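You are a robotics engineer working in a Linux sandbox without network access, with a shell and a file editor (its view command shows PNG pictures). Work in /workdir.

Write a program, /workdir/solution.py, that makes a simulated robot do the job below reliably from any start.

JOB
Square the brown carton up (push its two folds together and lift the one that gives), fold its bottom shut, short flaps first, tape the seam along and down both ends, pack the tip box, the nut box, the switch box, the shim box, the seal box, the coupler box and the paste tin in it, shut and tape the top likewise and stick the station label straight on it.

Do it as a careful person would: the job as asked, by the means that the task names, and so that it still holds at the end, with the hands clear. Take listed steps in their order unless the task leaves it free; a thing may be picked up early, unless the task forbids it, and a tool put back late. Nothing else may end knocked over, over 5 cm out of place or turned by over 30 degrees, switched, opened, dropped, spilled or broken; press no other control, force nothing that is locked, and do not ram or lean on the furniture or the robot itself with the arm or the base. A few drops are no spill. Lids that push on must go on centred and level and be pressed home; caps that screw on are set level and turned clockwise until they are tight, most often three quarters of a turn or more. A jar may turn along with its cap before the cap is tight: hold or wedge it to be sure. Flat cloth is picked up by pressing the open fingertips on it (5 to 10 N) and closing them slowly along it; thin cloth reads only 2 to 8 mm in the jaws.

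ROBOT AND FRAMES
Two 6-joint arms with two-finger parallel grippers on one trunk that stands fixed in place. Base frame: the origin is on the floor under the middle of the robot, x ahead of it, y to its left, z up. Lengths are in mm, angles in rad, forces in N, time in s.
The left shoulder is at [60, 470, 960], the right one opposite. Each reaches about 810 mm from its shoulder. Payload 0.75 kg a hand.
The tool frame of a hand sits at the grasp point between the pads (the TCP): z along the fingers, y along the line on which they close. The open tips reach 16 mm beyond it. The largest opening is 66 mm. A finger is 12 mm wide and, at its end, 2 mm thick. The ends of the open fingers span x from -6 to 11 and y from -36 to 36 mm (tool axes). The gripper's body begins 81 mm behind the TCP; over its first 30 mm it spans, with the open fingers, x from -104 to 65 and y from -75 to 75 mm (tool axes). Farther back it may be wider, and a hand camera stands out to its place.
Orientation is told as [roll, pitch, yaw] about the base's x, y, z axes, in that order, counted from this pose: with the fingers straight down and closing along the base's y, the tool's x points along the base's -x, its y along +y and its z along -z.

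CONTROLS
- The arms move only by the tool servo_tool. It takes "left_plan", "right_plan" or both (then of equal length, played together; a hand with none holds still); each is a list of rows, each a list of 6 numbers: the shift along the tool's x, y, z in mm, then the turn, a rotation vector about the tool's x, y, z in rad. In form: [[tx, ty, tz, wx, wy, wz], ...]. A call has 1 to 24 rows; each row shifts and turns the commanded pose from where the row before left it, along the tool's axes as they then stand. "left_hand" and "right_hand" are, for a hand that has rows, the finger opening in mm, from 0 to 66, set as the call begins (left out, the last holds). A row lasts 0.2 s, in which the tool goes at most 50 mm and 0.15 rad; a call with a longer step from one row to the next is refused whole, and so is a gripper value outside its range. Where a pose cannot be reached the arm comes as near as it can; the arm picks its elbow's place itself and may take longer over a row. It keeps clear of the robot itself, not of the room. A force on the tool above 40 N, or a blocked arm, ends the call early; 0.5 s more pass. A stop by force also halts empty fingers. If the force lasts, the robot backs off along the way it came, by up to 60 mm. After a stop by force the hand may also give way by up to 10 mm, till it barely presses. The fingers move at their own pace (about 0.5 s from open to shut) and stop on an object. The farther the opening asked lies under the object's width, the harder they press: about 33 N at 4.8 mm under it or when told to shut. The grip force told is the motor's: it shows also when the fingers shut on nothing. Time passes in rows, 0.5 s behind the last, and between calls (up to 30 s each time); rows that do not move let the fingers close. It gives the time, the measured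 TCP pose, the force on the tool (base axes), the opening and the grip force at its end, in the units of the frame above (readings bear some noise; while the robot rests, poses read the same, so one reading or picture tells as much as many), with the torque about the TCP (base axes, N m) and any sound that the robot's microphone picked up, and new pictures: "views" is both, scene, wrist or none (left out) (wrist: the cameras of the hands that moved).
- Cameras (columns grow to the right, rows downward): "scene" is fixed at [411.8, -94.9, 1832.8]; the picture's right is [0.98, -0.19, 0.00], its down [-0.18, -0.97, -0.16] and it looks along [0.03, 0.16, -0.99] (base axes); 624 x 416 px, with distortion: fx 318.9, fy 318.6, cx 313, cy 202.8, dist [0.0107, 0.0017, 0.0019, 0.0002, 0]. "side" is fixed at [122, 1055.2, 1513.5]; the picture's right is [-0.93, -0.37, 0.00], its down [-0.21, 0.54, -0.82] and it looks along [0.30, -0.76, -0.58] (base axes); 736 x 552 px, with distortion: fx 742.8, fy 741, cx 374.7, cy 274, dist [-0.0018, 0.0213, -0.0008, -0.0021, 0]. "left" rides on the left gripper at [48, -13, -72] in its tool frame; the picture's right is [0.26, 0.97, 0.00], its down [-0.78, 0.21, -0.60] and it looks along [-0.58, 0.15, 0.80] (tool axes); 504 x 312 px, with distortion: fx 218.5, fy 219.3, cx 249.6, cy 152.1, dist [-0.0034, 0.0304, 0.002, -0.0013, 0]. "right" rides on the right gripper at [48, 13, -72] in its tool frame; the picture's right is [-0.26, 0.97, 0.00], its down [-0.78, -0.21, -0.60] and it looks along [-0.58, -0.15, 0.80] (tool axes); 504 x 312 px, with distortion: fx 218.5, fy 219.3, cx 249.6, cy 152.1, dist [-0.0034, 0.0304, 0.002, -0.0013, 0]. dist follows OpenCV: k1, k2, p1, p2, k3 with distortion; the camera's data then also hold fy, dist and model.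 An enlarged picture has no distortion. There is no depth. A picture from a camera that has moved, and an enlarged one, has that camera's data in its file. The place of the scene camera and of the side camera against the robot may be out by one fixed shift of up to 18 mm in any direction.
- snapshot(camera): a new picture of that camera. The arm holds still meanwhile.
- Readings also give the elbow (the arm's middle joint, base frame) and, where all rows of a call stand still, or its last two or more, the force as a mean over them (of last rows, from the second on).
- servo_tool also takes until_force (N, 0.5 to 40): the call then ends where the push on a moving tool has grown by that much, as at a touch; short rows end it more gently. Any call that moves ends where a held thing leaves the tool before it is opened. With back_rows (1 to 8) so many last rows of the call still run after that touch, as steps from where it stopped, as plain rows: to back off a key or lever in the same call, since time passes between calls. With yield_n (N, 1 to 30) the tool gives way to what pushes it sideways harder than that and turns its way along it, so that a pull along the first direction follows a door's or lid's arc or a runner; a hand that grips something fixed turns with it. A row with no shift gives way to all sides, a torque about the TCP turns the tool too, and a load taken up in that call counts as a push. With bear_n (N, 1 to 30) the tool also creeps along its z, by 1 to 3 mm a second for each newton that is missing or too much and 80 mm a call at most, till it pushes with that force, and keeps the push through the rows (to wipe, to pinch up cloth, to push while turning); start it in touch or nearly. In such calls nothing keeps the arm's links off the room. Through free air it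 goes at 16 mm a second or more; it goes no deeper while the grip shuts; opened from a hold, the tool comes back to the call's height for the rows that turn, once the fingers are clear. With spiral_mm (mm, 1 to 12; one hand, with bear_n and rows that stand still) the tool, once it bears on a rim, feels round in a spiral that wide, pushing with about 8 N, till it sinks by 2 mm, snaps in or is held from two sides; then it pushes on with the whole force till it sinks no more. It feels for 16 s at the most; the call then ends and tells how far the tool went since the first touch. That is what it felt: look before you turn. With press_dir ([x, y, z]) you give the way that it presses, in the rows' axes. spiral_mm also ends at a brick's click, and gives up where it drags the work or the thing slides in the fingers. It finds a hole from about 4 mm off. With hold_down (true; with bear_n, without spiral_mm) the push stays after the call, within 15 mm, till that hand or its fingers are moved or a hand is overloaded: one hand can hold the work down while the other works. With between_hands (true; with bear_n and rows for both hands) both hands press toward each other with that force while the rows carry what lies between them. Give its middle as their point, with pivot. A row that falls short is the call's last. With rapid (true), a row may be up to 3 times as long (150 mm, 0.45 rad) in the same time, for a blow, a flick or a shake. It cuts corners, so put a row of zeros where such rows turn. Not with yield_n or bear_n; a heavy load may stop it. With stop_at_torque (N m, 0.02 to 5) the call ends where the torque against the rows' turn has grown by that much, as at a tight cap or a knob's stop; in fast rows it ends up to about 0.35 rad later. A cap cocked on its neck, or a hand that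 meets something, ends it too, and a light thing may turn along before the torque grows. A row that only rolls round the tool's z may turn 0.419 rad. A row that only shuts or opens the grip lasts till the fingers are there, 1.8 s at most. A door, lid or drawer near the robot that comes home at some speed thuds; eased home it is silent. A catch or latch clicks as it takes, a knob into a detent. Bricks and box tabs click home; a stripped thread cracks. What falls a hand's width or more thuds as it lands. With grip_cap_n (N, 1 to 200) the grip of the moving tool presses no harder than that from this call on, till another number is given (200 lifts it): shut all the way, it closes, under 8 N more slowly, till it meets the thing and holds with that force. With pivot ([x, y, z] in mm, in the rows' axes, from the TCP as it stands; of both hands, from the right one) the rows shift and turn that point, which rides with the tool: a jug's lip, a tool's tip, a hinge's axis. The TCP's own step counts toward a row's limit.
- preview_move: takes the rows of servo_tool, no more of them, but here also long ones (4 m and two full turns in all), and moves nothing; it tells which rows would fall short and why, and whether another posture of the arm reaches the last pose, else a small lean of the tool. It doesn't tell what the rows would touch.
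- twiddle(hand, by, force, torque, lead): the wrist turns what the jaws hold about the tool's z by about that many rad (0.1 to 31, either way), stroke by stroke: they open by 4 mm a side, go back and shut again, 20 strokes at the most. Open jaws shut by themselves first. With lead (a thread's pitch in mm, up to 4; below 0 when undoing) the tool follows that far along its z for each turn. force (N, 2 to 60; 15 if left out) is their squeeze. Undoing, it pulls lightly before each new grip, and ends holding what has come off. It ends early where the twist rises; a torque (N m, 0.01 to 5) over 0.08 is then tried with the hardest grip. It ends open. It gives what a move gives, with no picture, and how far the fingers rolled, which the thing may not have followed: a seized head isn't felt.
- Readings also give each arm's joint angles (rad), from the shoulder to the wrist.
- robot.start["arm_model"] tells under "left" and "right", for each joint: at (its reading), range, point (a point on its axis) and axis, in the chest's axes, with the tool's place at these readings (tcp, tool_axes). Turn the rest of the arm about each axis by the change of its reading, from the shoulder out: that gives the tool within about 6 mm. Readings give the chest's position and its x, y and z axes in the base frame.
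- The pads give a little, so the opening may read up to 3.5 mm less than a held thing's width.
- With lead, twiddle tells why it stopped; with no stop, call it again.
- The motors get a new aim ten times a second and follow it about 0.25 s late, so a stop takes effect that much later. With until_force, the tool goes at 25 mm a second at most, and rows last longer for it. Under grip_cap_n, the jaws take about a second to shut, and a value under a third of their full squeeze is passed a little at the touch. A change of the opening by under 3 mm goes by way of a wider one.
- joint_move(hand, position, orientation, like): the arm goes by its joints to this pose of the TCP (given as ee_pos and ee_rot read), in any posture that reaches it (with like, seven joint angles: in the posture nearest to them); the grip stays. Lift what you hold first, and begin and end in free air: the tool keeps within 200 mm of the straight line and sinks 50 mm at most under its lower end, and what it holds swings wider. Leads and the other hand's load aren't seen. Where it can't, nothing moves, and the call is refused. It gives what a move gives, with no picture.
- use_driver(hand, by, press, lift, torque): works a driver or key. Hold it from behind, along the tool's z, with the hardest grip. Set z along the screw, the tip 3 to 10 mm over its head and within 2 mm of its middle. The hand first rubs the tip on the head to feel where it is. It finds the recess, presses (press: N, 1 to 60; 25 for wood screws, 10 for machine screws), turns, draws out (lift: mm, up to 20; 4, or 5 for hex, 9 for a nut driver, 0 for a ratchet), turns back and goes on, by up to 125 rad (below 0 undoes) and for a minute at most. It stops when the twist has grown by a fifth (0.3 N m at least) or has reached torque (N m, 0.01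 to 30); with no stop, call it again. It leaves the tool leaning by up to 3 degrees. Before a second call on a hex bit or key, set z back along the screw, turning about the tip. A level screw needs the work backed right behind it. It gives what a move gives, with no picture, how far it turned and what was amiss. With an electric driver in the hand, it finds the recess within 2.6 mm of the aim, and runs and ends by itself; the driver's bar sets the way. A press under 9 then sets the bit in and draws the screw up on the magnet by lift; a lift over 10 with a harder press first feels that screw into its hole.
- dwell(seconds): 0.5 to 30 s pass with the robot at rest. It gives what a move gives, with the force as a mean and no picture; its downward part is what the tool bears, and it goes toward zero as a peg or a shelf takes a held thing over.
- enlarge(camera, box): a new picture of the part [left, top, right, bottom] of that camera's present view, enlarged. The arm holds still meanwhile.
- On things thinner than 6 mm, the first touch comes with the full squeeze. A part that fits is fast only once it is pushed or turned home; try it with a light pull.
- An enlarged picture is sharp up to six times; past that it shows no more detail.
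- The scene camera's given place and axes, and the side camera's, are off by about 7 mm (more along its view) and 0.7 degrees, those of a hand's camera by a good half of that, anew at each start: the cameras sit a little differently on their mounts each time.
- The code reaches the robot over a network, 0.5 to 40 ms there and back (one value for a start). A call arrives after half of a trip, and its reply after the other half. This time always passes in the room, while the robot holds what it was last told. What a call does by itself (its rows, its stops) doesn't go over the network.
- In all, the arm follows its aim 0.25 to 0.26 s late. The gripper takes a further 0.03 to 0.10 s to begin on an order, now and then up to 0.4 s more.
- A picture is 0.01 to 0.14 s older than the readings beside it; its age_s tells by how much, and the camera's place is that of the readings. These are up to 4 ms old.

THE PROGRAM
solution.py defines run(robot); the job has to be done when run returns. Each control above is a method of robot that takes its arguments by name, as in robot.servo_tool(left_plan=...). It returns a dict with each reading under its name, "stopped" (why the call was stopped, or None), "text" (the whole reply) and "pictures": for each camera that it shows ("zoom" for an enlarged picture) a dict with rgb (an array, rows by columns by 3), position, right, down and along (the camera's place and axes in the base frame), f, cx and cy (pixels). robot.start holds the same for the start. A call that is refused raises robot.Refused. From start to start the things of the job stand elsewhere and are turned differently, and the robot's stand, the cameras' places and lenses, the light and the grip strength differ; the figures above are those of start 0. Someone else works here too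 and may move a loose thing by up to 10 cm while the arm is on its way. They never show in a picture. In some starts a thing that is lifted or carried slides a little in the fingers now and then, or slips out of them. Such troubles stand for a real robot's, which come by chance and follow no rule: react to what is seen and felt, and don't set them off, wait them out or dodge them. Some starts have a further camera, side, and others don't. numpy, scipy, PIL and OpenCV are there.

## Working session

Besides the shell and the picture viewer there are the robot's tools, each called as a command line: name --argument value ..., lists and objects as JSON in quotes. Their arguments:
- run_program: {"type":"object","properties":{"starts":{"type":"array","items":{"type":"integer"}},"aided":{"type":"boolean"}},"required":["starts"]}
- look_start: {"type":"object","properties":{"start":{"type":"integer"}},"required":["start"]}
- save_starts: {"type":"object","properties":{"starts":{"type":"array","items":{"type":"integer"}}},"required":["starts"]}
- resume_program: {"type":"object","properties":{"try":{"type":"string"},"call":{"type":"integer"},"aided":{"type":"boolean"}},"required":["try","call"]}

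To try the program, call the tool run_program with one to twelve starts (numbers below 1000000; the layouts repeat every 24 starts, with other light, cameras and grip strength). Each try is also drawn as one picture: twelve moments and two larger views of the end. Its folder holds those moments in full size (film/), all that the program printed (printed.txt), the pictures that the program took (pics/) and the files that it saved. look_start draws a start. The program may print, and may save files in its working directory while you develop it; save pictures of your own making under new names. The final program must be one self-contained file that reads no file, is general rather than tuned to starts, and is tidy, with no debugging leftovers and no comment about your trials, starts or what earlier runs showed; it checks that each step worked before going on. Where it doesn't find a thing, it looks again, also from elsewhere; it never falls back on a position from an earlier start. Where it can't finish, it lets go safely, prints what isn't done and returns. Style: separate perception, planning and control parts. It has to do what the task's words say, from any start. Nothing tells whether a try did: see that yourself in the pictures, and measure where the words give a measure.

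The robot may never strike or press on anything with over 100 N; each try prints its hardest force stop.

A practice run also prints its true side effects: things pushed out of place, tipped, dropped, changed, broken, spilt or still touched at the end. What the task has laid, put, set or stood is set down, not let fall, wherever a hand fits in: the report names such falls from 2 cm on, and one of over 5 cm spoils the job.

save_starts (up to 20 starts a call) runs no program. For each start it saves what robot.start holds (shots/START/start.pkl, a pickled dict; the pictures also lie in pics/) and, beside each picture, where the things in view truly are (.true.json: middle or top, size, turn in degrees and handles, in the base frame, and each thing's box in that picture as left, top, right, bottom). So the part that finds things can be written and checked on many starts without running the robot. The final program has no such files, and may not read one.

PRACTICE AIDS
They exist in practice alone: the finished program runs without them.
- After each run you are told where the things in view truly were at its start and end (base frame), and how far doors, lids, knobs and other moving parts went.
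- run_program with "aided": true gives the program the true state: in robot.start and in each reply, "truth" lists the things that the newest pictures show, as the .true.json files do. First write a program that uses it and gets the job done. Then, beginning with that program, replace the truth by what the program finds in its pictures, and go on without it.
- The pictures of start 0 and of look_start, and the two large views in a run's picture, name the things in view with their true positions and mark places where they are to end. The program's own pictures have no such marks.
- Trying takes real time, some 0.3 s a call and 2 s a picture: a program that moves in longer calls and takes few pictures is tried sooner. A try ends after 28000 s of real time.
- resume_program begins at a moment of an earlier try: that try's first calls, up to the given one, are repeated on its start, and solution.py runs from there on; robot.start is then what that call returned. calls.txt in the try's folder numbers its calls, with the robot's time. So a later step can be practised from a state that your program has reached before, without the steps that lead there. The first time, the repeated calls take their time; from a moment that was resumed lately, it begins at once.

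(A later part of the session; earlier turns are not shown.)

View /workdir/tmp/a.png

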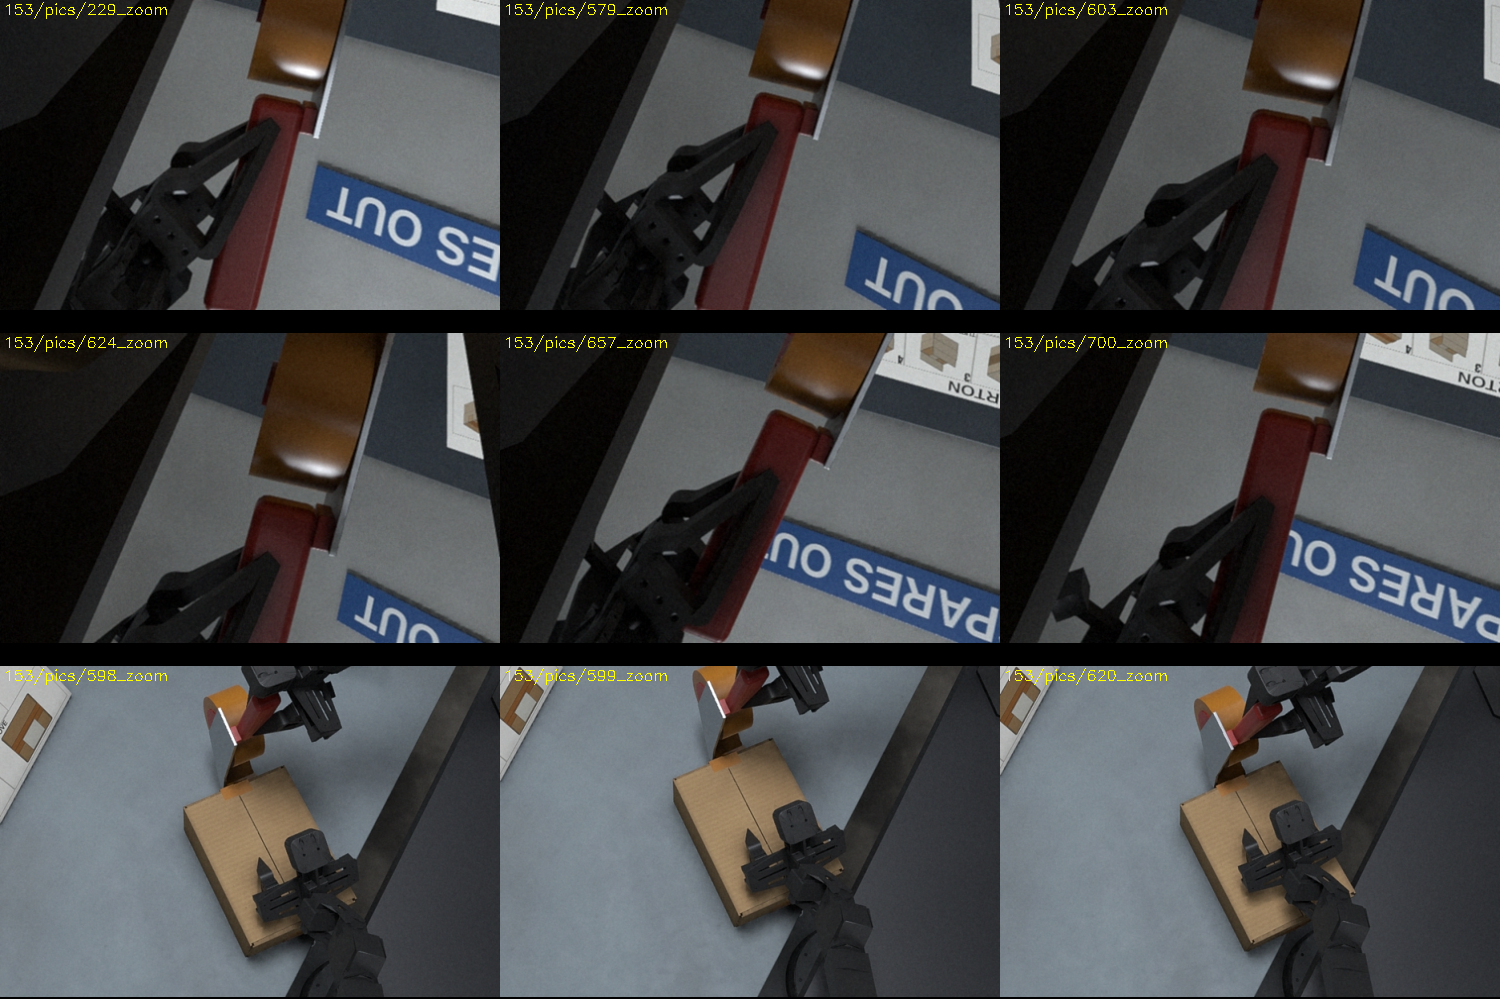

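```bash
cd /workdir && ./mk retry
```

```text
(no output)
```

run_program --starts '[153,148,151,177]' --aided true

```text
start 153: the program ran to its end; ended at 1050 s after 641 calls; force stops 0; side effects: none; picture: runs/086_start153/film.png
truly, at the start (base frame, mm): brown carton middle [396.0, 128.0, 742.0], turned -86.0 degrees; tip box middle [299.0, 306.0, 756.0], turned -80.0 degrees; brown carton inside top [352.0, 125.0, 828.0], turned -86.0 degrees; nut box middle [284.0, 444.0, 758.0], turned -80.0 degrees; switch box middle [378.0, 305.0, 754.0], turned -92.0 degrees; shim box middle [373.0, 393.0, 751.0], turned -73.0 degrees; seal box middle [481.0, 328.0, 755.0], turned -109.0 degrees; coupler box middle [501.0, 416.0, 755.0], turned -107.0 degrees; paste tin middle [563.0, 332.0, 757.0], turned -91.0 degrees; station label middle [398.0, -496.0, 815.0], turned -76.0 degrees; brown carton back bottom flap middle [314.0, -48.0, 752.0], turned to 0.0 degrees (shut 90.0, open 0.0); brown carton back wall middle [408.0, -41.0, 752.0], turned to 178.0 degrees (shut 90.0, open 0.0); brown carton right bottom flap middle [321.0, -82.0, 745.0], turned to -0.0 degrees (shut 90.0, open 0.0); brown carton right wall middle [410.0, -77.0, 745.0], turned to 2.0 degrees (shut 90.0, open 0.0); brown carton front bottom flap middle [303.0, 122.0, 742.0], turned to 0.0 degrees (shut 90.0, open 0.0); brown carton back top flap middle [502.0, -35.0, 752.0], turned to 0.0 degrees (shut 90.0, open 0.0)
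truly, at the end (base frame, mm): brown carton middle [454.0, 28.0, 792.0], turned -36.0 degrees; tip box middle [371.0, 44.0, 763.0], turned 144.0 degrees; brown carton inside top [403.0, -42.0, 748.0], turned -36.0 degrees; nut box middle [332.0, -9.0, 765.0], turned 146.0 degrees; switch box middle [369.0, -86.0, 759.0], turned 143.0 degrees; shim box middle [441.0, 5.0, 754.0], turned 139.0 degrees; seal box middle [436.0, -122.0, 762.0], turned -35.0 degrees; coupler box middle [405.0, -41.0, 758.0], turned -36.0 degrees; paste tin middle [475.0, -70.0, 764.0], turned -36.0 degrees; station label middle [382.0, -83.0, 845.0], turned -128.0 degrees; label feeder middle [423.0, -489.0, 777.0], turned -76.0 degrees
truly, parts that move: brown carton back bottom flap turns from 90 (shut) to 0 (open) degrees: 0 at the start, 0 to 90.3 on the way, 90 at the end; brown carton back wall turns from 90 (shut) to 0 (open) degrees: 178 at the start, 45 to 178 on the way, 90.1 at the end; brown carton right bottom flap turns from 90 (shut) to 0 (open) degrees: -0 at the start, -0 to 120.9 on the way, 89.7 at the end; brown carton right wall turns from 90 (shut) to 0 (open) degrees: 2 at the start, 2 to 135 on the way, 89.9 at the end; brown carton front bottom flap turns from 90 (shut) to 0 (open) degrees: 0 at the start, 0 to 90.3 on the way, 90 at the end; brown carton back top flap turns from 90 (shut) to 0 (open) degrees: 0 at the start, 0 to 90.3 on the way, 90.1 at the end; brown carton left bottom flap turns from 90 (shut) to 0 (open) degrees: 0 at the start, 0 to 126.6 on the way, 89.7 at the end; brown carton left wall turns from 90 (shut) to 0 (open) degrees: 2 at the start, 2 to 135 on the way, 89.9 at the end
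OK t=1050 real=1801

start 148: the program ran to its end; ended at 1253 s after 896 calls; force stops 0; side effects: none; picture: runs/086_start148/film.png
truly, at the start (base frame, mm): brown carton middle [437.0, 98.0, 742.0], turned -87.0 degrees; tip box middle [391.0, 321.0, 756.0], turned -92.0 degrees; brown carton inside top [392.0, 96.0, 828.0], turned -87.0 degrees; nut box middle [405.0, 417.0, 758.0], turned -105.0 degrees; switch box middle [465.0, 306.0, 754.0], turned -100.0 degrees; shim box middle [476.0, 424.0, 751.0], turned -87.0 degrees; seal box middle [558.0, 285.0, 755.0], turned -78.0 degrees; coupler box middle [555.0, 400.0, 755.0], turned -61.0 degrees; paste tin middle [650.0, 223.0, 757.0], turned -118.0 degrees; station label middle [416.0, -462.0, 815.0], turned -77.0 degrees; brown carton back bottom flap middle [353.0, -77.0, 752.0], turned to 0.0 degrees (shut 90.0, open 0.0); brown carton front bottom flap middle [343.0, 93.0, 742.0], turned to 0.0 degrees (shut 90.0, open 0.0); brown carton left bottom flap middle [345.0, 128.0, 749.0], turned to 0.0 degrees (shut 90.0, open 0.0); brown carton back wall middle [446.0, -72.0, 752.0], turned to 178.0 degrees (shut 90.0, open 0.0); brown carton left wall middle [435.0, 133.0, 749.0], turned to 2.0 degrees (shut 90.0, open 0.0); brown carton back top flap middle [540.0, -66.0, 752.0], turned to 0.0 degrees (shut 90.0, open 0.0)
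truly, at the end (base frame, mm): brown carton middle [494.0, 12.0, 792.0], turned -34.0 degrees; tip box middle [413.0, 23.0, 763.0], turned 149.0 degrees; brown carton inside top [445.0, -59.0, 748.0], turned -34.0 degrees; nut box middle [375.0, -33.0, 765.0], turned -34.0 degrees; switch box middle [415.0, -104.0, 759.0], turned -30.0 degrees; shim box middle [481.0, -17.0, 754.0], turned 146.0 degrees; seal box middle [485.0, -141.0, 762.0], turned -33.0 degrees; coupler box middle [446.0, -59.0, 760.0], turned 147.0 degrees; paste tin middle [517.0, -86.0, 764.0], turned -122.0 degrees; station label middle [426.0, -98.0, 845.0], turned -125.0 degrees; label feeder middle [441.0, -456.0, 777.0], turned -77.0 degrees
truly, parts that move: brown carton back bottom flap turns from 90 (shut) to 0 (open) degrees: 0 at the start, 0 to 90.3 on the way, 90 at the end; brown carton front bottom flap turns from 90 (shut) to 0 (open) degrees: 0 at the start, 0 to 90.3 on the way, 90 at the end; brown carton left bottom flap turns from 90 (shut) to 0 (open) degrees: 0 at the start, 0 to 126.4 on the way, 89.7 at the end; brown carton back wall turns from 90 (shut) to 0 (open) degrees: 178 at the start, 45 to 178 on the way, 91.1 at the end; brown carton left wall turns from 90 (shut) to 0 (open) degrees: 2 at the start, 2 to 135 on the way, 88.9 at the end; brown carton back top flap turns from 90 (shut) to 0 (open) degrees: 0 at the start, 0 to 90.3 on the way, 90.1 at the end; brown carton left top flap turns from 90 (shut) to 0 (open) degrees: 0 at the start, 0 to 126.3 on the way, 90 at the end; brown carton front top flap turns from 90 (shut) to 0 (open) degrees: 0 at the start, 0 to 90.3 on the way, 90.2 at the end
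While finding the things: the paste tin is not to be seen
While finding the things: the paste tin is not to be seen
While finding the things: the paste tin is not to be seen
While finding the things: the paste tin is not to be seen
While finding the things: the paste tin is not to be seen
While finding the things: the paste tin is not to be seen
While finding the things: the paste tin is not to be seen
OK t=1253 real=2134

start 151: the program ran to its end; ended at 1163 s after 721 calls; force stops 0; side effects: none; picture: runs/086_start151/film.png
truly, at the start (base frame, mm): brown carton middle [343.0, 112.0, 742.0], turned -76.0 degrees; tip box middle [295.0, 316.0, 756.0], turned -87.0 degrees; brown carton inside top [299.0, 101.0, 828.0], turned -76.0 degrees; nut box middle [309.0, 432.0, 758.0], turned -92.0 degrees; switch box middle [391.0, 309.0, 754.0], turned -102.0 degrees; shim box middle [377.0, 441.0, 751.0], turned -86.0 degrees; seal box middle [482.0, 294.0, 755.0], turned -95.0 degrees; coupler box middle [467.0, 407.0, 755.0], turned -86.0 degrees; paste tin middle [565.0, 326.0, 757.0], turned -58.0 degrees; station label middle [365.0, -486.0, 815.0], turned -106.0 degrees; brown carton front bottom flap middle [252.0, 89.0, 742.0], turned to 0.0 degrees (shut 90.0, open 0.0); brown carton left bottom flap middle [247.0, 124.0, 749.0], turned to 0.0 degrees (shut 90.0, open 0.0); brown carton back bottom flap middle [292.0, -76.0, 752.0], turned to 0.0 degrees (shut 90.0, open 0.0); brown carton left wall middle [334.0, 146.0, 749.0], turned to 2.0 degrees (shut 90.0, open 0.0); brown carton back wall middle [383.0, -53.0, 752.0], turned to 178.0 degrees (shut 90.0, open 0.0); brown carton right bottom flap middle [304.0,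 -109.0, 745.0], turned to -0.0 degrees (shut 90.0, open 0.0)
truly, at the end (base frame, mm): brown carton middle [403.0, 51.0, 792.0], turned -37.0 degrees; tip box middle [318.0, 66.0, 763.0], turned 142.0 degrees; brown carton inside top [351.0, -18.0, 748.0], turned -37.0 degrees; nut box middle [280.0, 16.0, 765.0], turned -36.0 degrees; switch box middle [320.0, -60.0, 759.0], turned -35.0 degrees; shim box middle [388.0, 24.0, 754.0], turned 138.0 degrees; seal box middle [390.0, -104.0, 762.0], turned -29.0 degrees; coupler box middle [353.0, -17.0, 760.0], turned 144.0 degrees; paste tin middle [425.0, -41.0, 764.0], turned -2.0 degrees; station label middle [327.0, -54.0, 845.0], turned 54.0 degrees; label feeder middle [391.0, -494.0, 777.0], turned -106.0 degrees; red tape gun middle [463.0, -315.0, 769.0], turned 4.0 degrees
truly, parts that move: brown carton front bottom flap turns from 90 (shut) to 0 (open) degrees: 0 at the start, -0.2 to 90.3 on the way, 90 at the end; brown carton left bottom flap turns from 90 (shut) to 0 (open) degrees: 0 at the start, 0 to 121.6 on the way, 89.7 at the end; brown carton back bottom flap turns from 90 (shut) to 0 (open) degrees: 0 at the start, -0.3 to 90.3 on the way, 90 at the end; brown carton left wall turns from 90 (shut) to 0 (open) degrees: 2 at the start, 2 to 135 on the way, 89.3 at the end; brown carton back wall turns from 90 (shut) to 0 (open) degrees: 178 at the start, 45 to 178 on the way, 90.7 at the end; brown carton right bottom flap turns from 90 (shut) to 0 (open) degrees: -0 at the start, -0 to 120.8 on the way, 89.7 at the end; brown carton right wall turns from 90 (shut) to 0 (open) degrees: 2 at the start, 2 to 135 on the way, 89.3 at the end; brown carton left top flap turns from 90 (shut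) to 0 (open) degrees: 0 at the start, 0 to 123.4 on the way, 90 at the end
While taping the top: the tape has not taken hold all over the head
While taping the top: the tape has not taken hold all over the first half of the seam
While taping the top: the tape has not taken hold all over the tail
OK t=1162 real=2077

start 177: the program ran to its end; ended at 1052 s after 639 calls; force stops 0; side effects: none; picture: runs/086_start177/film.png
truly, at the start (base frame, mm): brown carton middle [396.0, 128.0, 742.0], turned -86.0 degrees; tip box middle [299.0, 306.0, 756.0], turned -80.0 degrees; brown carton inside top [352.0, 125.0, 828.0], turned -86.0 degrees; nut box middle [284.0, 444.0, 758.0], turned -80.0 degrees; switch box middle [378.0, 305.0, 754.0], turned -92.0 degrees; shim box middle [373.0, 393.0, 751.0], turned -73.0 degrees; seal box middle [481.0, 328.0, 755.0], turned -109.0 degrees; coupler box middle [501.0, 416.0, 755.0], turned -107.0 degrees; paste tin middle [563.0, 333.0, 757.0], turned -91.0 degrees; station label middle [398.0, -496.0, 815.0], turned -76.0 degrees; brown carton back bottom flap middle [314.0, -48.0, 752.0], turned to 0.0 degrees (shut 90.0, open 0.0); brown carton back wall middle [408.0, -41.0, 752.0], turned to 178.0 degrees (shut 90.0, open 0.0); brown carton back top flap middle [502.0, -35.0, 752.0], turned to 0.0 degrees (shut 90.0, open 0.0); brown carton front bottom flap middle [303.0, 122.0, 742.0], turned to 0.0 degrees (shut 90.0, open 0.0); brown carton left bottom flap middle [304.0, 157.0, 749.0], turned to 0.0 degrees (shut 90.0, open 0.0); brown carton left wall middle [394.0, 163.0, 749.0], turned to 2.0 degrees (shut 90.0, open 0.0)
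truly, at the end (base frame, mm): brown carton middle [450.0, 26.0, 792.0], turned -38.0 degrees; tip box middle [368.0, 40.0, 763.0], turned 138.0 degrees; brown carton inside top [397.0, -42.0, 748.0], turned -38.0 degrees; nut box middle [329.0, -8.0, 765.0], turned 142.0 degrees; switch box middle [367.0, -85.0, 759.0], turned -36.0 degrees; shim box middle [435.0, 1.0, 754.0], turned 142.0 degrees; seal box middle [427.0, -127.0, 762.0], turned -34.0 degrees; coupler box middle [400.0, -42.0, 760.0], turned -38.0 degrees; paste tin middle [474.0, -71.0, 764.0], turned -39.0 degrees; station label middle [376.0, -81.0, 845.0], turned -127.0 degrees; label feeder middle [423.0, -489.0, 777.0], turned -76.0 degrees; red tape gun middle [438.0, -277.0, 769.0], turned 10.0 degrees
truly, parts that move: brown carton back bottom flap turns from 90 (shut) to 0 (open) degrees: 0 at the start, 0 to 90.3 on the way, 90 at the end; brown carton back wall turns from 90 (shut) to 0 (open) degrees: 178 at the start, 45 to 178 on the way, 91.8 at the end; brown carton back top flap turns from 90 (shut) to 0 (open) degrees: 0 at the start, -0.9 to 90.3 on the way, 90.1 at the end; brown carton front bottom flap turns from 90 (shut) to 0 (open) degrees: 0 at the start, -0.1 to 90.3 on the way, 90 at the end; brown carton left bottom flap turns from 90 (shut) to 0 (open) degrees: 0 at the start, 0 to 128.5 on the way, 89.7 at the end; brown carton left wall turns from 90 (shut) to 0 (open) degrees: 2 at the start, 2 to 135 on the way, 88.2 at the end; brown carton left top flap turns from 90 (shut) to 0 (open) degrees: 0 at the start, 0 to 129.6 on the way, 90 at the end; brown carton front top flap turns from 90 (shut) to 0 (open) degrees: 0 at the start, 0 to 90.3 on the way, 90.2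 at the end
OK t=1052 real=1784
```

```bash
cd /workdir; for s in 151 153; do echo == $s; ./tl 086_start$s; grep "hold None" runs/086_start$s/dev.txt | cut -c1-200; done
```

```text
== 151
202 -162 -16 -40 t7 s-0.5 F0.4 g(5 1 2)  | 204 -134 3 -52 t5 s-0.6 F0.6 g(-1 -2 -4)  | 205 -132 0 -47 t6 s-2.0 F3.9 g(1 -1 -1) RIP | 206 -131 -1 -48 t6 s-1.3 F5.0 g(0 0 -2)  | 207 -131 -3 -48 t5 s-0.5 F6.5 g(3 -2 -2)  | 208 -132 -2 -38 t6 s-1.6 F7.2 g(2 -1 -2) RIP | 209 -131 -1 -29 t8 s-1.8 F5.6 g(-1 0 -2)  | 210 -131 -1 -27 t8 s-1.8 F5.0 g(0 0 -1)  | 211 -130 -1 -27 t7 s-2.5 F5.7 g(2 -1 -2)  | 212 -132 -1 -28 t7 s-3.0 F6.0 g(3 -1 -2)  | 213 -133 0 -21 t8 s-2.5 F7.5 g(3 -3 -1)  | 214 -131 -1 -19 t9 s-1.7 F6.1 g(0 -1 -4) RIP | 215 -136 -2 -20 t9 s0.8 F1.0 g(-1 0 -5)  | 216 -112 -2 12 t12 s1.2 F0.3 g(-1 0 -1)  | 217 -112 -2 11 t12 s-0.3 F0.0 g(1 1 5) RIP | 218 -110 3 11 t12 s-0.3 F0.7 g(-2 -3 0)  | 219 -66 2 11 t8 s0.2 F1.3 g(4 -4 0) RIP | 220 4 3 12 t0 s0.3 F1.9 g(5 -4 1) RIP | 229 62 3 11 t12 s0.6 F1.1 g(2 -3 -1) RIP | 230 110 4 11 t12 s0.6 F1.4 g(5 -3 0) RIP, RIP | 231 140 3 16 t44 s-0.5 F1.1 g(-2 2 -3)  | 232 138 5 -13 t51 s-0.9 F0.2 g(-6 1 -7)  | 233 138 3 -13 t49 s-0.8 F4.1 g(-3 1 -8) RIP | 234 138 1 -11 t49 s-0.4 F6.3 g(-6 3 -13)  | 235 138 0 -17 t52 s-1.2 F6.3 g(-5 2 -9)  | 236 137 2 -31 t53 s-0.5 F6.2 g(-5 2 -10) RIP | 237 139 2 -45 t52 s-0.5 F6.8 g(-5 1 -9) RIP | 238 142 4 -57 t49 s-1.5 F0.7 g(2 -2 -4)  | 239 144 4 -56 t49 s-1.5 F0.7 g(2 -1 -3)  | 241 -152 1 -55 t4 s0.4 F0.5 g(0 0 -4) SNAP | 525 -158 -10 -42 t6 s-1.1 F0.4 g(3 1 1)  | 527 -132 6 -51 t5 s0.9 F0.5 g(-2 -2 -4)  | 528 -132 0 -46 t5 s-1.0 F4.1 g(2 0 -2) RIP | 529 -132 -1 -47 t6 s-0.8 F5.2 g(1 2 -1)  | 530 -132 -1 -47 t6 s-2.0 F6.3 g(3 1 0)  | 531 -130 1 -38 t6 s-0.9 F7.3 g(1 -2 -3) RIP | 532 -132 0 -27 t8 s-0.9 F5.6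 g(-1 2 -2)  | 533 -131 -1 -26 t8 s-0.3 F5.0 g(1 2 -1)  | 534 -132 -1 -27 t8 s-2.0 F6.2 g(3 0 -2)  | 535 -132 -1 -19 t9 s-1.2 F7.0 g(2 0 -1) RIP | 536 -133 1 -23 t8 s0.6 F0.5 g(-1 1 -3)  | 537 -110 -1 10 t11 s0.7 F0.1 g(1 3 -3) RIP | 538 -111 -2 10 t11 s0.9 F0.4 g(4 5 4)  | 539 -109 4 10 t12 s1.6 F0.2 g(1 1 1)  | 540 -64 5 11 t8 s0.5 F1.2 g(5 -3 0) RIP | 541 9 3 11 t-0 s1.2 F0.7 g(2 -2 0) RIP, RIP | 550 63 4 10 t12 s1.0 F0.9 g(2 -2 -1) RIP | 551 110 4 10 t12 s1.0 F1.6 g(7 -3 2) RIP, RIP | 552 143 6 13 t43 s0.3 F0.6 g(-2 3 -3)  | 553 138 3 -11 t51 s1.0 F0.8 g(-1 5 -3)  | 554 138 1 -14 t50 s-0.5 F4.4 g(-3 2 -7) RIP | 555 138 1 -13 t50 s-0.4 F5.8 g(-3 3 -11)  | 556 138 1 -19 t52 s-0.3 F6.2 g(-4 3 -9)  | 557 136 3 -33 t54 s-0.3 F6.4 g(-5 2 -11) RIP | 558 138 2 -44 t53 s-0.7 F6.8 g(-4 2 -7)  | 559 137 2 -55 t53 s-0.7 F6.2 g(-3 1 -9) RIP | 560 142 2 -63 t49 s-1.8 F0.7 g(3 -3 -2) SNAP, RIP | 561 143 1 -63 t49 s-1.2 F0.7 g(3 -3 -2)  | 562 189 35 -34 t48 s-2.1 F0.7 g(0 3 -1)  | 564 189 35 -33 t48 s-2.1 F0.7 g(0 3 1)  | 566 -145 1 -55 t2 s-0.5 F0.5 g(-2 -1 -8) SNAP | 572 -143 2 -56 t1 s-1.3 F0.4 g(-2 0 -9)  | 574 -133 3 -56 t3 s-1.5 F1.2 g(3 -3 -4)  | 575 -130 0 -52 t4 s-1.2 F3.8 g(3 1 -1) RIP | 576 -132 -3 -54 t6 s-2.2 F5.0 g(-1 1 -3) SNAP, RIP | 577 -131 0 -53 t5 s-3.2 F5.9 g(1 1 -3)  | 578 -132 -2 -43 t6 s-3.1 F7.8 g(2 -1 -4) SNAP, RIP | 579 -132 -5 -30 t8 s-2.0 F5.2 g(-1 5 0) RIP | 580 -130 -4 -32 t7 s-2.5 F5.3 g(1 3 -1)  | 581 -131 -4 -33 t7 s-2.6 F6.2 g(2 2 -2)  | 582 -130 -3 -26 t8 s-3.3 F7.1 g(1 2 -2)  | 583 -131 -2 -24 t9 s-0.9 F6.1 g(-3 2 -4)  | 584 -132 1 -19 t12 s-2.4 F5.7 g(-4 2 -5) RIP | 585 -132 -3 -13 t12 s-1.0 F5.0 g(-3 2 0)  | 586 -133 0 -19 t12 s-2.7 F5.7 g(-1 0 -4)  | 587 -139 0 -21 t12 s1.5 F0.6 g(-1 0 -3) RIP | 588 -123 -1 4 t12 s0.9 F1.5 g(7 -6 -3) RIP | 589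 -131 11 -9 t13 s-0.7 F2.5 g(7 -18 -10)  | 590 -132 12 -20 t14 s0.1 F3.5 g(8 -19 -11)  | 591 -131 14 -27 t17 s-0.6 F8.4 g(30 -43 -15) RIP | 592 -131 14 -32 t11 s-0.5 F10.6 g(41 -50 -17)  | 593 -131 13 -31 t11 s-2.0 F10.5 g(42 -48 -16)  | 596 -132 13 -31 t11 s-1.1 F10.3 g(42 -47 -16)  | 597 -162 3 -60 t7 s-0.8 F0.4 g(-1 -1 -4) RIP, SNAP | 598 -162 3 -61 t7 s-0.8 F0.4 g(-1 -1 -4)  | 600 -138 -1 -60 t6 s0.5 F0.5 g(1 0 -3)  | 601 -132 -2 -57 t5 s-1.3 F3.9 g(1 2 -2) RIP | 602 -131 -2 -56 t6 s-2.3 F5.4 g(0 2 -2)  | 603 -131 -2 -56 t6 s-2.4 F5.6 g(2 2 -1)  | 604 -131 -2 -56 t6 s-3.5 F5.9 g(2 2 -1)  | 605 -132 -1 -49 t6 s-1.6 F7.9 g(0 -1 -3) SNAP, RIP | 606 -131 -2 -36 t8 s-0.6 F5.2 g(-3 4 -1) RIP | 607 -132 -2 -35 t8 s-2.4 F4.9 g(-1 3 0)  | 608 -131 -4 -35 t7 s-2.8 F6.5 g(3 2 0)  | 609 -131 -2 -30 t8 s-2.5 F7.3 g(1 2 0)  | 610 -132 -4 -26 t10 s-1.6 F5.5 g(-2 6 -1)  | 611 -132 -3 -24 t10 s-1.8 F4.9 g(-1 4 -1)  | 612 -131 -3 -25 t10 s-2.9 F6.0 g(1 3 -1)  | 613 -131 0 -24 t11 s-1.8 F8.0 g(-1 -1 -4)  | 614 -138 -1 -26 t12 s1.0 F0.7 g(-2 3 -3)  | 615 -138 -1 -26 t12 s1.0 F0.7 g(-3 2 -4)  | 616 -130 34 21 t12 s0.4 F0.6 g(-1 1 -5)  | 617 -121 67 74 t12 s0.5 F1.0 g(2 3 1) SNAP | 619 -119 67 76 t12 s1.2 F1.0 g(3 3 2)  | 620 -161 0 -62 t7 s1.6 F0.1 g(-1 1 -3)  | 621 -161 0 -62 t7 s1.6 F0.1 g(-1 1 -4)  | 623 -136 -3 -50 t6 s0.8 F0.2 g(0 1 -5)  | 624 -131 -4 -44 t6 s-2.9 F3.7 g(1 2 -3) RIP | 625 -131 -5 -44 t6 s-2.2 F5.6 g(2 2 -1)  | 626 -132 -4 -44 t6 s-2.3 F6.0 g(2 1 -1)  | 627 -129 -3 -36 t6 s-2.3 F7.3 g(2 0 -3) RIP | 628 -130 -5 -25 t8 s-1.6 F5.7 g(-1 3 -2)  | 629 -131 -5 -18 t9 s-1.2 F6.4 g(0 3 -2) RIP | 630 -135 -2 -21 t9 s-0.3 F0.3 g(-3 3 -3)  | 631 -108 -2 11 t11 s0.1 F0.6 g(0 3 -1) RIP | 632 -110 -5 11 t12 s0.2 F0.6 g(4 6 5)  | 633 -110 4 11 t11 s-1.4 F0.5 g(0 -1 0)  | 634 -64 0 11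 t8 s1.0 F1.3 g(5 -2 1) RIP | 635 2 4 11 t0 s0.1 F2.3 g(7 -4 0) RIP | 643 61 4 10 t12 s-0.3 F1.6 g(3 -2 0) RIP, RIP | 644 109 4 10 t12 s0.6 F1.5 g(5 -2 1) RIP, RIP | 645 142 6 10 t43 s-0.2 F0.7 g(-3 2 -6)  | 646 137 7 -16 t50 s-1.7 F0.2 g(-6 2 -7)  | 647 138 3 -18 t48 s-2.4 F4.0 g(-3 2 -13) RIP | 648 136 4 -14 t49 s-1.3 F6.0 g(-4 2 -17)  | 649 138 5 -20 t50 s-0.7 F6.3 g(-5 2 -14)  | 650 136 6 -30 t51 s-0.6 F6.2 g(-6 1 -13) RIP | 651 135 4 -42 t51 s-0.7 F6.7 g(-4 3 -9) RIP | 652 144 5 -58 t48 s-1.2 F0.5 g(2 -1 -3)  | 653 145 3 -57 t47 s-1.0 F0.5 g(2 1 -2)  | 655 -157 -8 -56 t6 s0.5 F0.6 g(-2 1 -3) SNAP | 
[203 320s] hold None 0.33 20 [-172.7   34.5   -0.3   35.2] true [-176.    36.3   -0. ] 34.4 roller err [-3.2  2.4  2.5]
[526 861s] hold None 0.45 19 [-174.2   34.5    0.6   35.4] true [-176.2   36.     0.2] 35.7 roller err [-1.5  4.1 -2.3]
[573 939s] hold None 0.41 28 [-172.5   34.5    0.6   34.7] true [-179.5   36.9    1.4] 34.8 roller err [-4.5 19.2 -0.2]
[599 972s] hold None 0.27 12 [-172.5   34.5    0.6   34.7] true [-185.3   36.8    0.9] 34.9 roller err [-12.7   2.5  -1.1]
[622 1000s] hold None 0.44 16 [-187.    34.5    1.6   36. ] true [-187.1   36.4    1.6] 35.0 roller err [-0.1  2.   4. ]
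== 153
201 -158 -7 -44 t7 s0.1 F0.0 g(3 5 1)  | 203 -131 1 -49 t5 s0.9 F0.2 g(1 2 -2)  | 204 -131 3 -47 t5 s-1.7 F3.9 g(4 -2 -2) RIP | 205 -131 2 -49 t6 s-2.0 F5.0 g(1 -1 -3)  | 206 -132 0 -49 t6 s-1.7 F6.2 g(3 -2 -4)  | 207 -131 0 -36 t7 s-1.1 F6.9 g(1 -3 -4) RIP | 208 -132 0 -25 t8 s-1.1 F6.1 g(-1 0 -2)  | 209 -131 0 -19 t9 s-0.5 F6.3 g(0 -1 -3) RIP | 210 -134 0 -23 t9 s1.1 F0.2 g(-1 1 -3)  | 211 -112 0 11 t13 s1.4 F0.5 g(0 1 -1)  | 212 -112 1 11 t13 s-0.1 F0.2 g(1 2 4) RIP | 213 -108 7 11 t12 s-0.7 F0.8 g(-3 -3 1)  | 214 -66 4 11 t9 s-0.5 F1.4 g(5 -4 0) RIP | 215 4 1 11 t1 s0.0 F1.9 g(5 -2 1) RIP, RIP | 223 64 2 12 t12 s-0.6 F0.5 g(0 -1 -1) RIP, RIP | 224 106 1 11 t13 s-0.6 F1.2 g(4 -3 -1) RIP | 225 140 0 16 t44 s0.2 F0.4 g(-4 2 -2)  | 226 138 1 -12 t51 s-0.2 F0.2 g(-6 1 -5)  | 227 137 0 -11 t50 s-0.3 F4.6 g(-5 1 -7) RIP | 228 137 -3 -9 t50 s-0.2 F5.8 g(-6 3 -9)  | 229 137 0 -21 t52 s-0.9 F6.6 g(-7 2 -10)  | 230 139 0 -31 t52 s-1.2 F5.9 g(-6 1 -8) RIP | 231 139 -1 -45 t52 s-1.3 F6.0 g(-6 2 -8) RIP | 232 142 -1 -55 t49 s-1.2 F0.6 g(2 -2 -2)  | 233 143 -1 -56 t49 s-1.9 F0.6 g(1 -2 -3)  | 235 -145 0 -52 t2 s0.0 F0.2 g(1 1 -4) SNAP | 536 -156 -25 -40 t7 s-1.0 F0.0 g(2 4 1)  | 538 -136 2 -49 t6 s-0.1 F0.2 g(2 3 0)  | 539 -132 5 -49 t6 s-2.0 F4.1 g(2 -1 -2) RIP | 540 -131 4 -50 t6 s-2.0 F4.9 g(-1 -1 -3)  | 541 -131 5 -49 t6 s-1.5 F6.3 g(1 -3 -4)  | 542 -132 4 -37 t7 s-2.8 F7.1 g(1 -1 -3) RIP | 543 -132 5 -27 t8 s-3.1 F6.3 g(-2 0 -2)  | 544 -132 4 -20 t9 s-0.9 F6.1 g(-2 1 -2)  | 545 -131 3 -15 t10 s-2.3 F5.6 g(-2 2 -2) RIP | 546 -132 3 -14 t10 s-2.3 F5.0 g(0 1 0)  | 547 -132 3 -15 t10 s-2.4 F5.8 g(2 0 0)  | 548 -135 6 -20 t10 s0.0 F0.2 g(-3 2 -3)  | 549 -113 1 11 t13 s1.5 F0.3 g(1 2 0) RIP | 550 -113 2 11 t12 s-0.1 F0.9 g(3 4 5)  | 551 -112 6 11 t12 s1.3 F0.3 g(0 -1 0)  | 552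 -70 5 10 t9 s0.7 F1.2 g(7 -5 1) RIP | 553 5 5 12 t1 s1.7 F1.0 g(3 -2 1) RIP, RIP | 561 62 8 10 t12 s-0.4 F0.6 g(0 -3 -1) RIP | 562 108 5 11 t12 s1.1 F0.8 g(4 -3 1) RIP, RIP | 563 138 3 16 t44 s0.3 F0.4 g(-3 2 -5)  | 564 137 7 -10 t51 s-0.2 F0.6 g(-7 2 -6)  | 565 138 4 -11 t50 s-0.2 F5.0 g(-6 2 -8) RIP | 566 138 3 -10 t49 s0.1 F5.7 g(-5 2 -11)  | 567 137 4 -16 t52 s-0.1 F6.2 g(-6 2 -9)  | 568 138 4 -28 t53 s-0.1 F6.3 g(-6 2 -9) RIP | 569 138 4 -49 t53 s-0.4 F7.0 g(-5 2 -12) RIP | 570 144 5 -55 t49 s-1.6 F0.2 g(0 -3 -4)  | 571 145 5 -56 t48 s-1.6 F0.2 g(0 -2 -3)  | 573 -142 6 -53 t2 s-0.5 F0.6 g(-2 -2 -6) SNAP | 
[202 316s] hold None 0.49 21 [-176.6   34.5   -0.5   36.9] true [-178.7   36.    -3. ] 36.4 roller err [-2.   2.3 -1. ]
[537 876s] hold None 0.50 21 [-174.2   34.5    0.4   31. ] true [-176.9   37.4   -1.4] 30.4 roller err [-2.6  3.4 -0.3]
```

```bash
cd /workdir && sed -n 1,239p src/see.py
```

```text
# ---------------------------------------------------------------------------
# Perception
# ---------------------------------------------------------------------------

# Hues against the table's grey: red minus blue, and green minus the mean of both, over their sum.
HUES = {'brown': (0.18, 0.0), 'orange': (0.33, -0.04), 'yellow': (0.3, 0.08), 'red': (0.33, -0.15),
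        'blue': (-0.25, -0.04), 'green': (-0.01, 0.16), 'pale': (0.045, 0.0)}


class Camera:
    """A camera's place on its mount, and what is measured of its errors."""

    def __init__(self, name, data, arm=None):
        self.name, self.arm, self.data = name, arm, data
        axes = Rotation.from_matrix(np.column_stack([data['right'], data['down'], data['along']])).as_matrix()
        self.mount = vec(*data['position']), axes
        if arm:
            self.mount = compose(inverse(arm.pose), self.mount)
        self.error = np.zeros(6)    # shift (mm) and turn (rad) in its own axes
        self.grey = None            # how it sees the table

    def pose(self, joints=None):
        pose = compose(self.mount, (self.error[:3], rot_exp(self.error[3:])))
        return compose(self.arm.pose_at(self.arm.joints if joints is None else joints), pose) if self.arm else pose


class Picture:
    """A picture, with where it was taken from and where the arms were."""

    def __init__(self, camera, data, arms=()):
        self.camera, self.rgb = camera, np.asarray(data['rgb'], np.float32)
        self.joints = camera.arm and camera.arm.joints
        self.focal, self.centre = vec(data['f'], data.get('fy', data['f'])), vec(data['cx'], data['cy'])
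        self.distortion = data.get('dist', np.zeros(5))
        self.spheres = [arm_spheres(arm, arm.joints) for arm in arms]
        self.layers = {}

    @property
    def eye(self):
        return self.camera.pose(self.joints)[0]

    def project(self, points):
        place, axes = self.camera.pose(self.joints)
        local = (points - place) @ axes
        x, y = np.moveaxis(local[..., :2] / np.maximum(local[..., 2:], 1), -1, 0).clip(-2, 2)
        k1, k2, p1, p2, _ = self.distortion
        r2 = x * x + y * y
        gain = 1 + k1 * r2 + k2 * r2 * r2 + 2 * p1 * y + 2 * p2 * x
        return np.stack([x * gain + p2 * r2, y * gain + p1 * r2], -1) * self.focal + self.centre

    def hidden(self, points, margin=4.0):
        """Which of the points an arm hides."""
        eye = self.eye
        rays, result = points - eye, np.zeros(len(points), bool)
        for centres, radii in self.spheres:
            depth = unit(rays) @ (centres - eye).T
            off = ((centres - eye) ** 2).sum(1) - depth ** 2
            result |= ((off < (radii + margin) ** 2) & (depth > 25 + radii)
                       & (depth < np.linalg.norm(rays, axis=1)[:, None] + radii)).any(1)
        return result

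    def layer(self, colour):
        """How much of that colour each pixel has; it drops by about 1 across a clear edge."""
        if self.camera.grey is None:
            self.camera.grey = table_grey([self])
        if colour not in self.layers:
            red, green, blue = np.moveaxis(cv2.GaussianBlur(self.rgb, (0, 0), 0.7) / self.camera.grey, -1, 0)
            if colour == 'white':
                layer = np.log(np.minimum(np.minimum(red, green), blue) + 0.1) / 0.35
            elif colour == 'dark':
                layer = -np.log(np.maximum(np.maximum(red, green), blue) + 0.1) / 0.35
            else:
                hue = (red - blue + 1j * (green - (red + blue) / 2)) / (red + green + blue + 0.15)
                hue /= complex(*HUES[colour])
                layer = (np.minimum(hue.real, 2.3 - hue.real).clip(0, 1)
                         - 2.5 * np.maximum(np.abs(hue.imag) - 0.015 / np.hypot(*HUES[colour]), 0)).clip(0, 1)
            self.layers[colour] = layer.astype(np.float32)
        return self.layers[colour]

    def sample(self, image, pixels):
        return map_coordinates(image, [pixels[..., 1], pixels[..., 0]], order=1, cval=np.nan)

    def colours(self, points):
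        """The colours at those of the points that are in sight."""
        pixels = self.project(points[~self.hidden(points)])
        colours = np.stack([self.sample(self.rgb[..., k], pixels) for k in range(3)], -1)
        return colours[~np.isnan(colours[:, 0])]


def level_grid(centre, half_x, half_y, step):
    x, y = np.meshgrid(*(np.arange(-half, half + step / 2, step) for half in (half_x, half_y)), indexing='ij')
    return centre + np.stack([x, y, 0 * x], -1)


def table_grey(pictures):
    """The colour of the table in these pictures."""
    spots = level_grid(vec(500, 0, TABLE), 170, 540, 15).reshape(-1, 3)
    colours = np.vstack([vec(150, 150, 150), *(picture.colours(spots) for picture in pictures)])
    return np.median(colours[(np.ptp(colours, axis=1) < 0.25 * colours.mean(1)) & (colours.mean(1) > 60)], axis=0)


Edges = namedtuple('Edges', 'parts points pixels across tried')


def find_edges(picture, blocks, marks, reach):
    """Looks across each mark, so many pixels to both sides, for the place where its colour ends."""
    places = blocks.world(marks.parts, marks.points)
    pixels = picture.project(places)
    along = picture.project(places + np.cross(unit(places - picture.eye), marks.normals)) - pixels
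    across = unit(along[:, ::-1] * (1, -1) + 1e-9)
    width = int(2 * max(2.5, reach / 4))
    offsets = np.arange(-2 * reach - width, 2 * reach + width + 1) / 2
    profile = picture.sample(picture.layer(marks.colour), pixels[:, None] + across[:, None] * offsets[:, None])
    kernel = np.sign(np.arange(width, -width - 1, -1)) / width
    drops = np.nan_to_num(np.lib.stride_tricks.sliding_window_view(profile, len(kernel), axis=1) @ kernel, nan=-1)
    offsets = offsets[width:-width]
    best = (drops - 0.15 * np.abs(offsets) / reach).argmax(1)
    peak = drops[np.arange(len(best)), best]
    weights = np.maximum(drops - 0.7 * peak[:, None], 0) * (np.abs(offsets - offsets[best, None]) <= width / 3)
    shift = (weights * offsets).sum(1) / (weights.sum(1) + 1e-9) - 0.25
    tried = ~picture.hidden(places) & (drops[:, len(offsets) // 2] != -1)
    found = tried & (peak > 0.3)
    return Edges(marks.parts[found], marks.points[found], (pixels + across * shift[:, None])[found], across[found],
                 tried.sum())


def adjust(thing, pictures, unknowns, reaches):
    """Fits the unknowns, pairs of an array and its spreads, so that the thing's marks meet the pictures' edges.

    Gives the share of the marks in sight that then lie on an edge, and their number.
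    """
    starts = [values.copy() for values, _ in unknowns]
    free = [np.flatnonzero(spreads) for _, spreads in unknowns]

    def misses(steps):
        for (values, spreads), start, index, part in zip(unknowns, starts, free,
                                                         np.split(steps, np.cumsum([len(i) for i in free]))):
            values[index] = start[index] + part * np.asarray(spreads)[index]
        blocks = Blocks(thing.blocks())
        return np.concatenate([((picture.project(blocks.world(e.parts, e.points)) - e.pixels) * e.across).sum(1)
                               for picture, e in edges])

    steps = np.zeros(sum(map(len, free)))
    for reach in reaches:
        edges = [(picture, find_edges(picture, Blocks(thing.blocks()), marks, reach))
                 for picture in pictures for marks in thing.marks(picture.eye)]
        miss, scale = misses(steps), max(1.0, reach / 4)
        slopes = np.array([misses(steps + probe) - miss for probe in np.eye(len(steps)) * 0.01]).T / 0.01
        change = np.zeros(len(steps))
        for soft in (3, 2, 1, 1, 1, 1):
            weights = 1 / (scale ** 2 + ((miss + slopes @ change) / soft) ** 2)
            change = -np.linalg.solve(slopes.T * weights @ slopes + np.eye(len(steps)),
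                                      slopes.T @ (weights * miss) + steps)
        steps += change
        miss = misses(steps)
    met = (np.abs(miss) < 2).sum()
    return met / max(1, sum(e.tried for _, e in edges)), met


def search(thing, picture, span, taken=()):
    """Moves a thing, by up to span along x and y, and turns it to where its marks fit the picture best."""
    eye, start, yaws, step, layouts = picture.eye, thing.state.copy(), thing.YAWS, thing.GRID, []
    for yaw in yaws:
        thing.state[2] = start[2] + yaw
        blocks = Blocks(thing.blocks())
        layouts.append([(marks.colour, blocks.world(*marks[:2]) + marks.normals * step * vec(-1.2, 1.2)[:, None, None])
                        for marks in thing.marks(eye)])
    centre = vec(*start[:2], layouts[0][0][1][..., 2].mean())
    layouts = [[(colour, np.rint((eye + (p - eye) * (centre[2] - eye[2]) / (p - eye)[..., 2:] - centre)[..., :2]
                                 / step).astype(int)) for colour, p in layout] for layout in layouts]
    pad, half = max(np.abs(cells).max() for layout in layouts for _, cells in layout), span // step
    pixels = picture.project(level_grid(centre, (half + pad) * step, (half + pad) * step, step))
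    views = {colour: picture.sample(picture.layer(colour), pixels) for colour, _ in layouts[0]}
    scores = np.zeros((len(yaws), 2 * half + 1, 2 * half + 1), np.float32)
    for score, layout in zip(scores, layouts):
        pairs = [(colour, pair + pad) for colour, cells in layout for pair in cells.swapaxes(0, 1)]
        pairs = pairs[::len(pairs) // 80 + 1]
        for colour, pair in pairs:
            inner, outer = (views[colour][i:i + score.shape[0], j:j + score.shape[1]] for i, j in pair)
            score += np.nan_to_num(inner - outer).clip(-0.3, 1) / len(pairs)
    places = level_grid(centre, half * step, half * step, step)[..., :2]
    scores -= 0.05 * (np.linalg.norm(places - start[:2], axis=2) / span + np.abs(yaws)[:, None, None] / 60)
    for other in taken:
        scores[:, np.linalg.norm(places - other.state[:2], axis=2) < 35] = -1
    turned, i, j = np.unravel_index(scores.argmax(), scores.shape)
    thing.state[:3] = *places[i, j], start[2] + yaws[turned]


def table_edge(picture):
    """The x of the table's near edge."""
    grid = level_grid(vec(300, 0, TABLE), 130, 480, 2)[:, ::6]
    light = picture.sample(picture.layer('white'), picture.project(grid)).clip(-1.2, 0)
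    return grid[2 + np.nan_to_num(light[4:] - light[:-4]).mean(1).argmax(), 0, 0]


class Eyes:
    """Takes pictures and finds the things in them."""

    def __init__(self, rig):
        self.rig = rig
        self.cameras = {name: Camera(name, rig.robot.start['pictures'][name], rig.arms.get(name))
                        for name in ('scene', *HANDS)}

    def picture(self, name, centre=None, radius=None):
        """A new picture: enlarged round a place, where that is given and in view."""
        camera, robot = self.cameras[name], self.rig.robot
        if centre is not None:
            whole = Picture(camera, camera.data)
            size = whole.focal * radius / max((centre - whole.eye) @ camera.pose()[1][:, 2], 1)
            box = (whole.project(centre) + [-size, size]).clip(0, whole.rgb.shape[1::-1]).astype(int)
            if np.ptp(box, axis=0).min() > 30:
                data = robot.enlarge(camera=name, box=box.ravel().tolist())['pictures']['zoom']
                return Picture(camera, data, self.rig.arms.values())
        return Picture(camera, robot.snapshot(camera=name)['pictures'][name], self.rig.arms.values())

    def locate(self, thing, cameras=('scene',), span=110, taken=()):
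        """Looks for a thing round where it is thought to be, and updates it if it is seen."""
        pictures = [self.picture(name, thing.middle, thing.VIEW + span - 110) for name in cameras]
        best, needed = None, 0.6
        for guess in [copy.deepcopy(thing)] + thing.variants() * thing.upset:
            search(guess, pictures[0], span, taken)
            views = pictures.copy()
            if np.linalg.norm(guess.state[:2] - thing.state[:2]) > 50:
                views[0] = self.picture(cameras[0], guess.middle, guess.VIEW)
            share, count = adjust(guess, views, [(guess.state, guess.spreads)], guess.REACHES)
            if share > needed and count >= 15:
                best, needed = guess, share + 0.03
        if best:
            vars(thing).update(vars(best), upset=False)
        return bool(best)

    def sees_into(self, carton):
        """Whether the carton's top shows the shade of an open mouth rather than an evenly lit side."""
        place, axes = carton.pose
        spots = place + level_grid(EZ * (carton.TOP + carton.FLAP), 100, 65, 5).reshape(-1, 3) @ axes.T
        picture = self.picture('scene', carton.middle, carton.VIEW)
        red = picture.colours(spots[picture.sample(picture.layer('brown'), picture.project(spots)) > 0.5])[:, 0]
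        return len(red) < len(spots) / 2 or np.percentile(red, 10) < 0.89 * np.percentile(red, 60)
```

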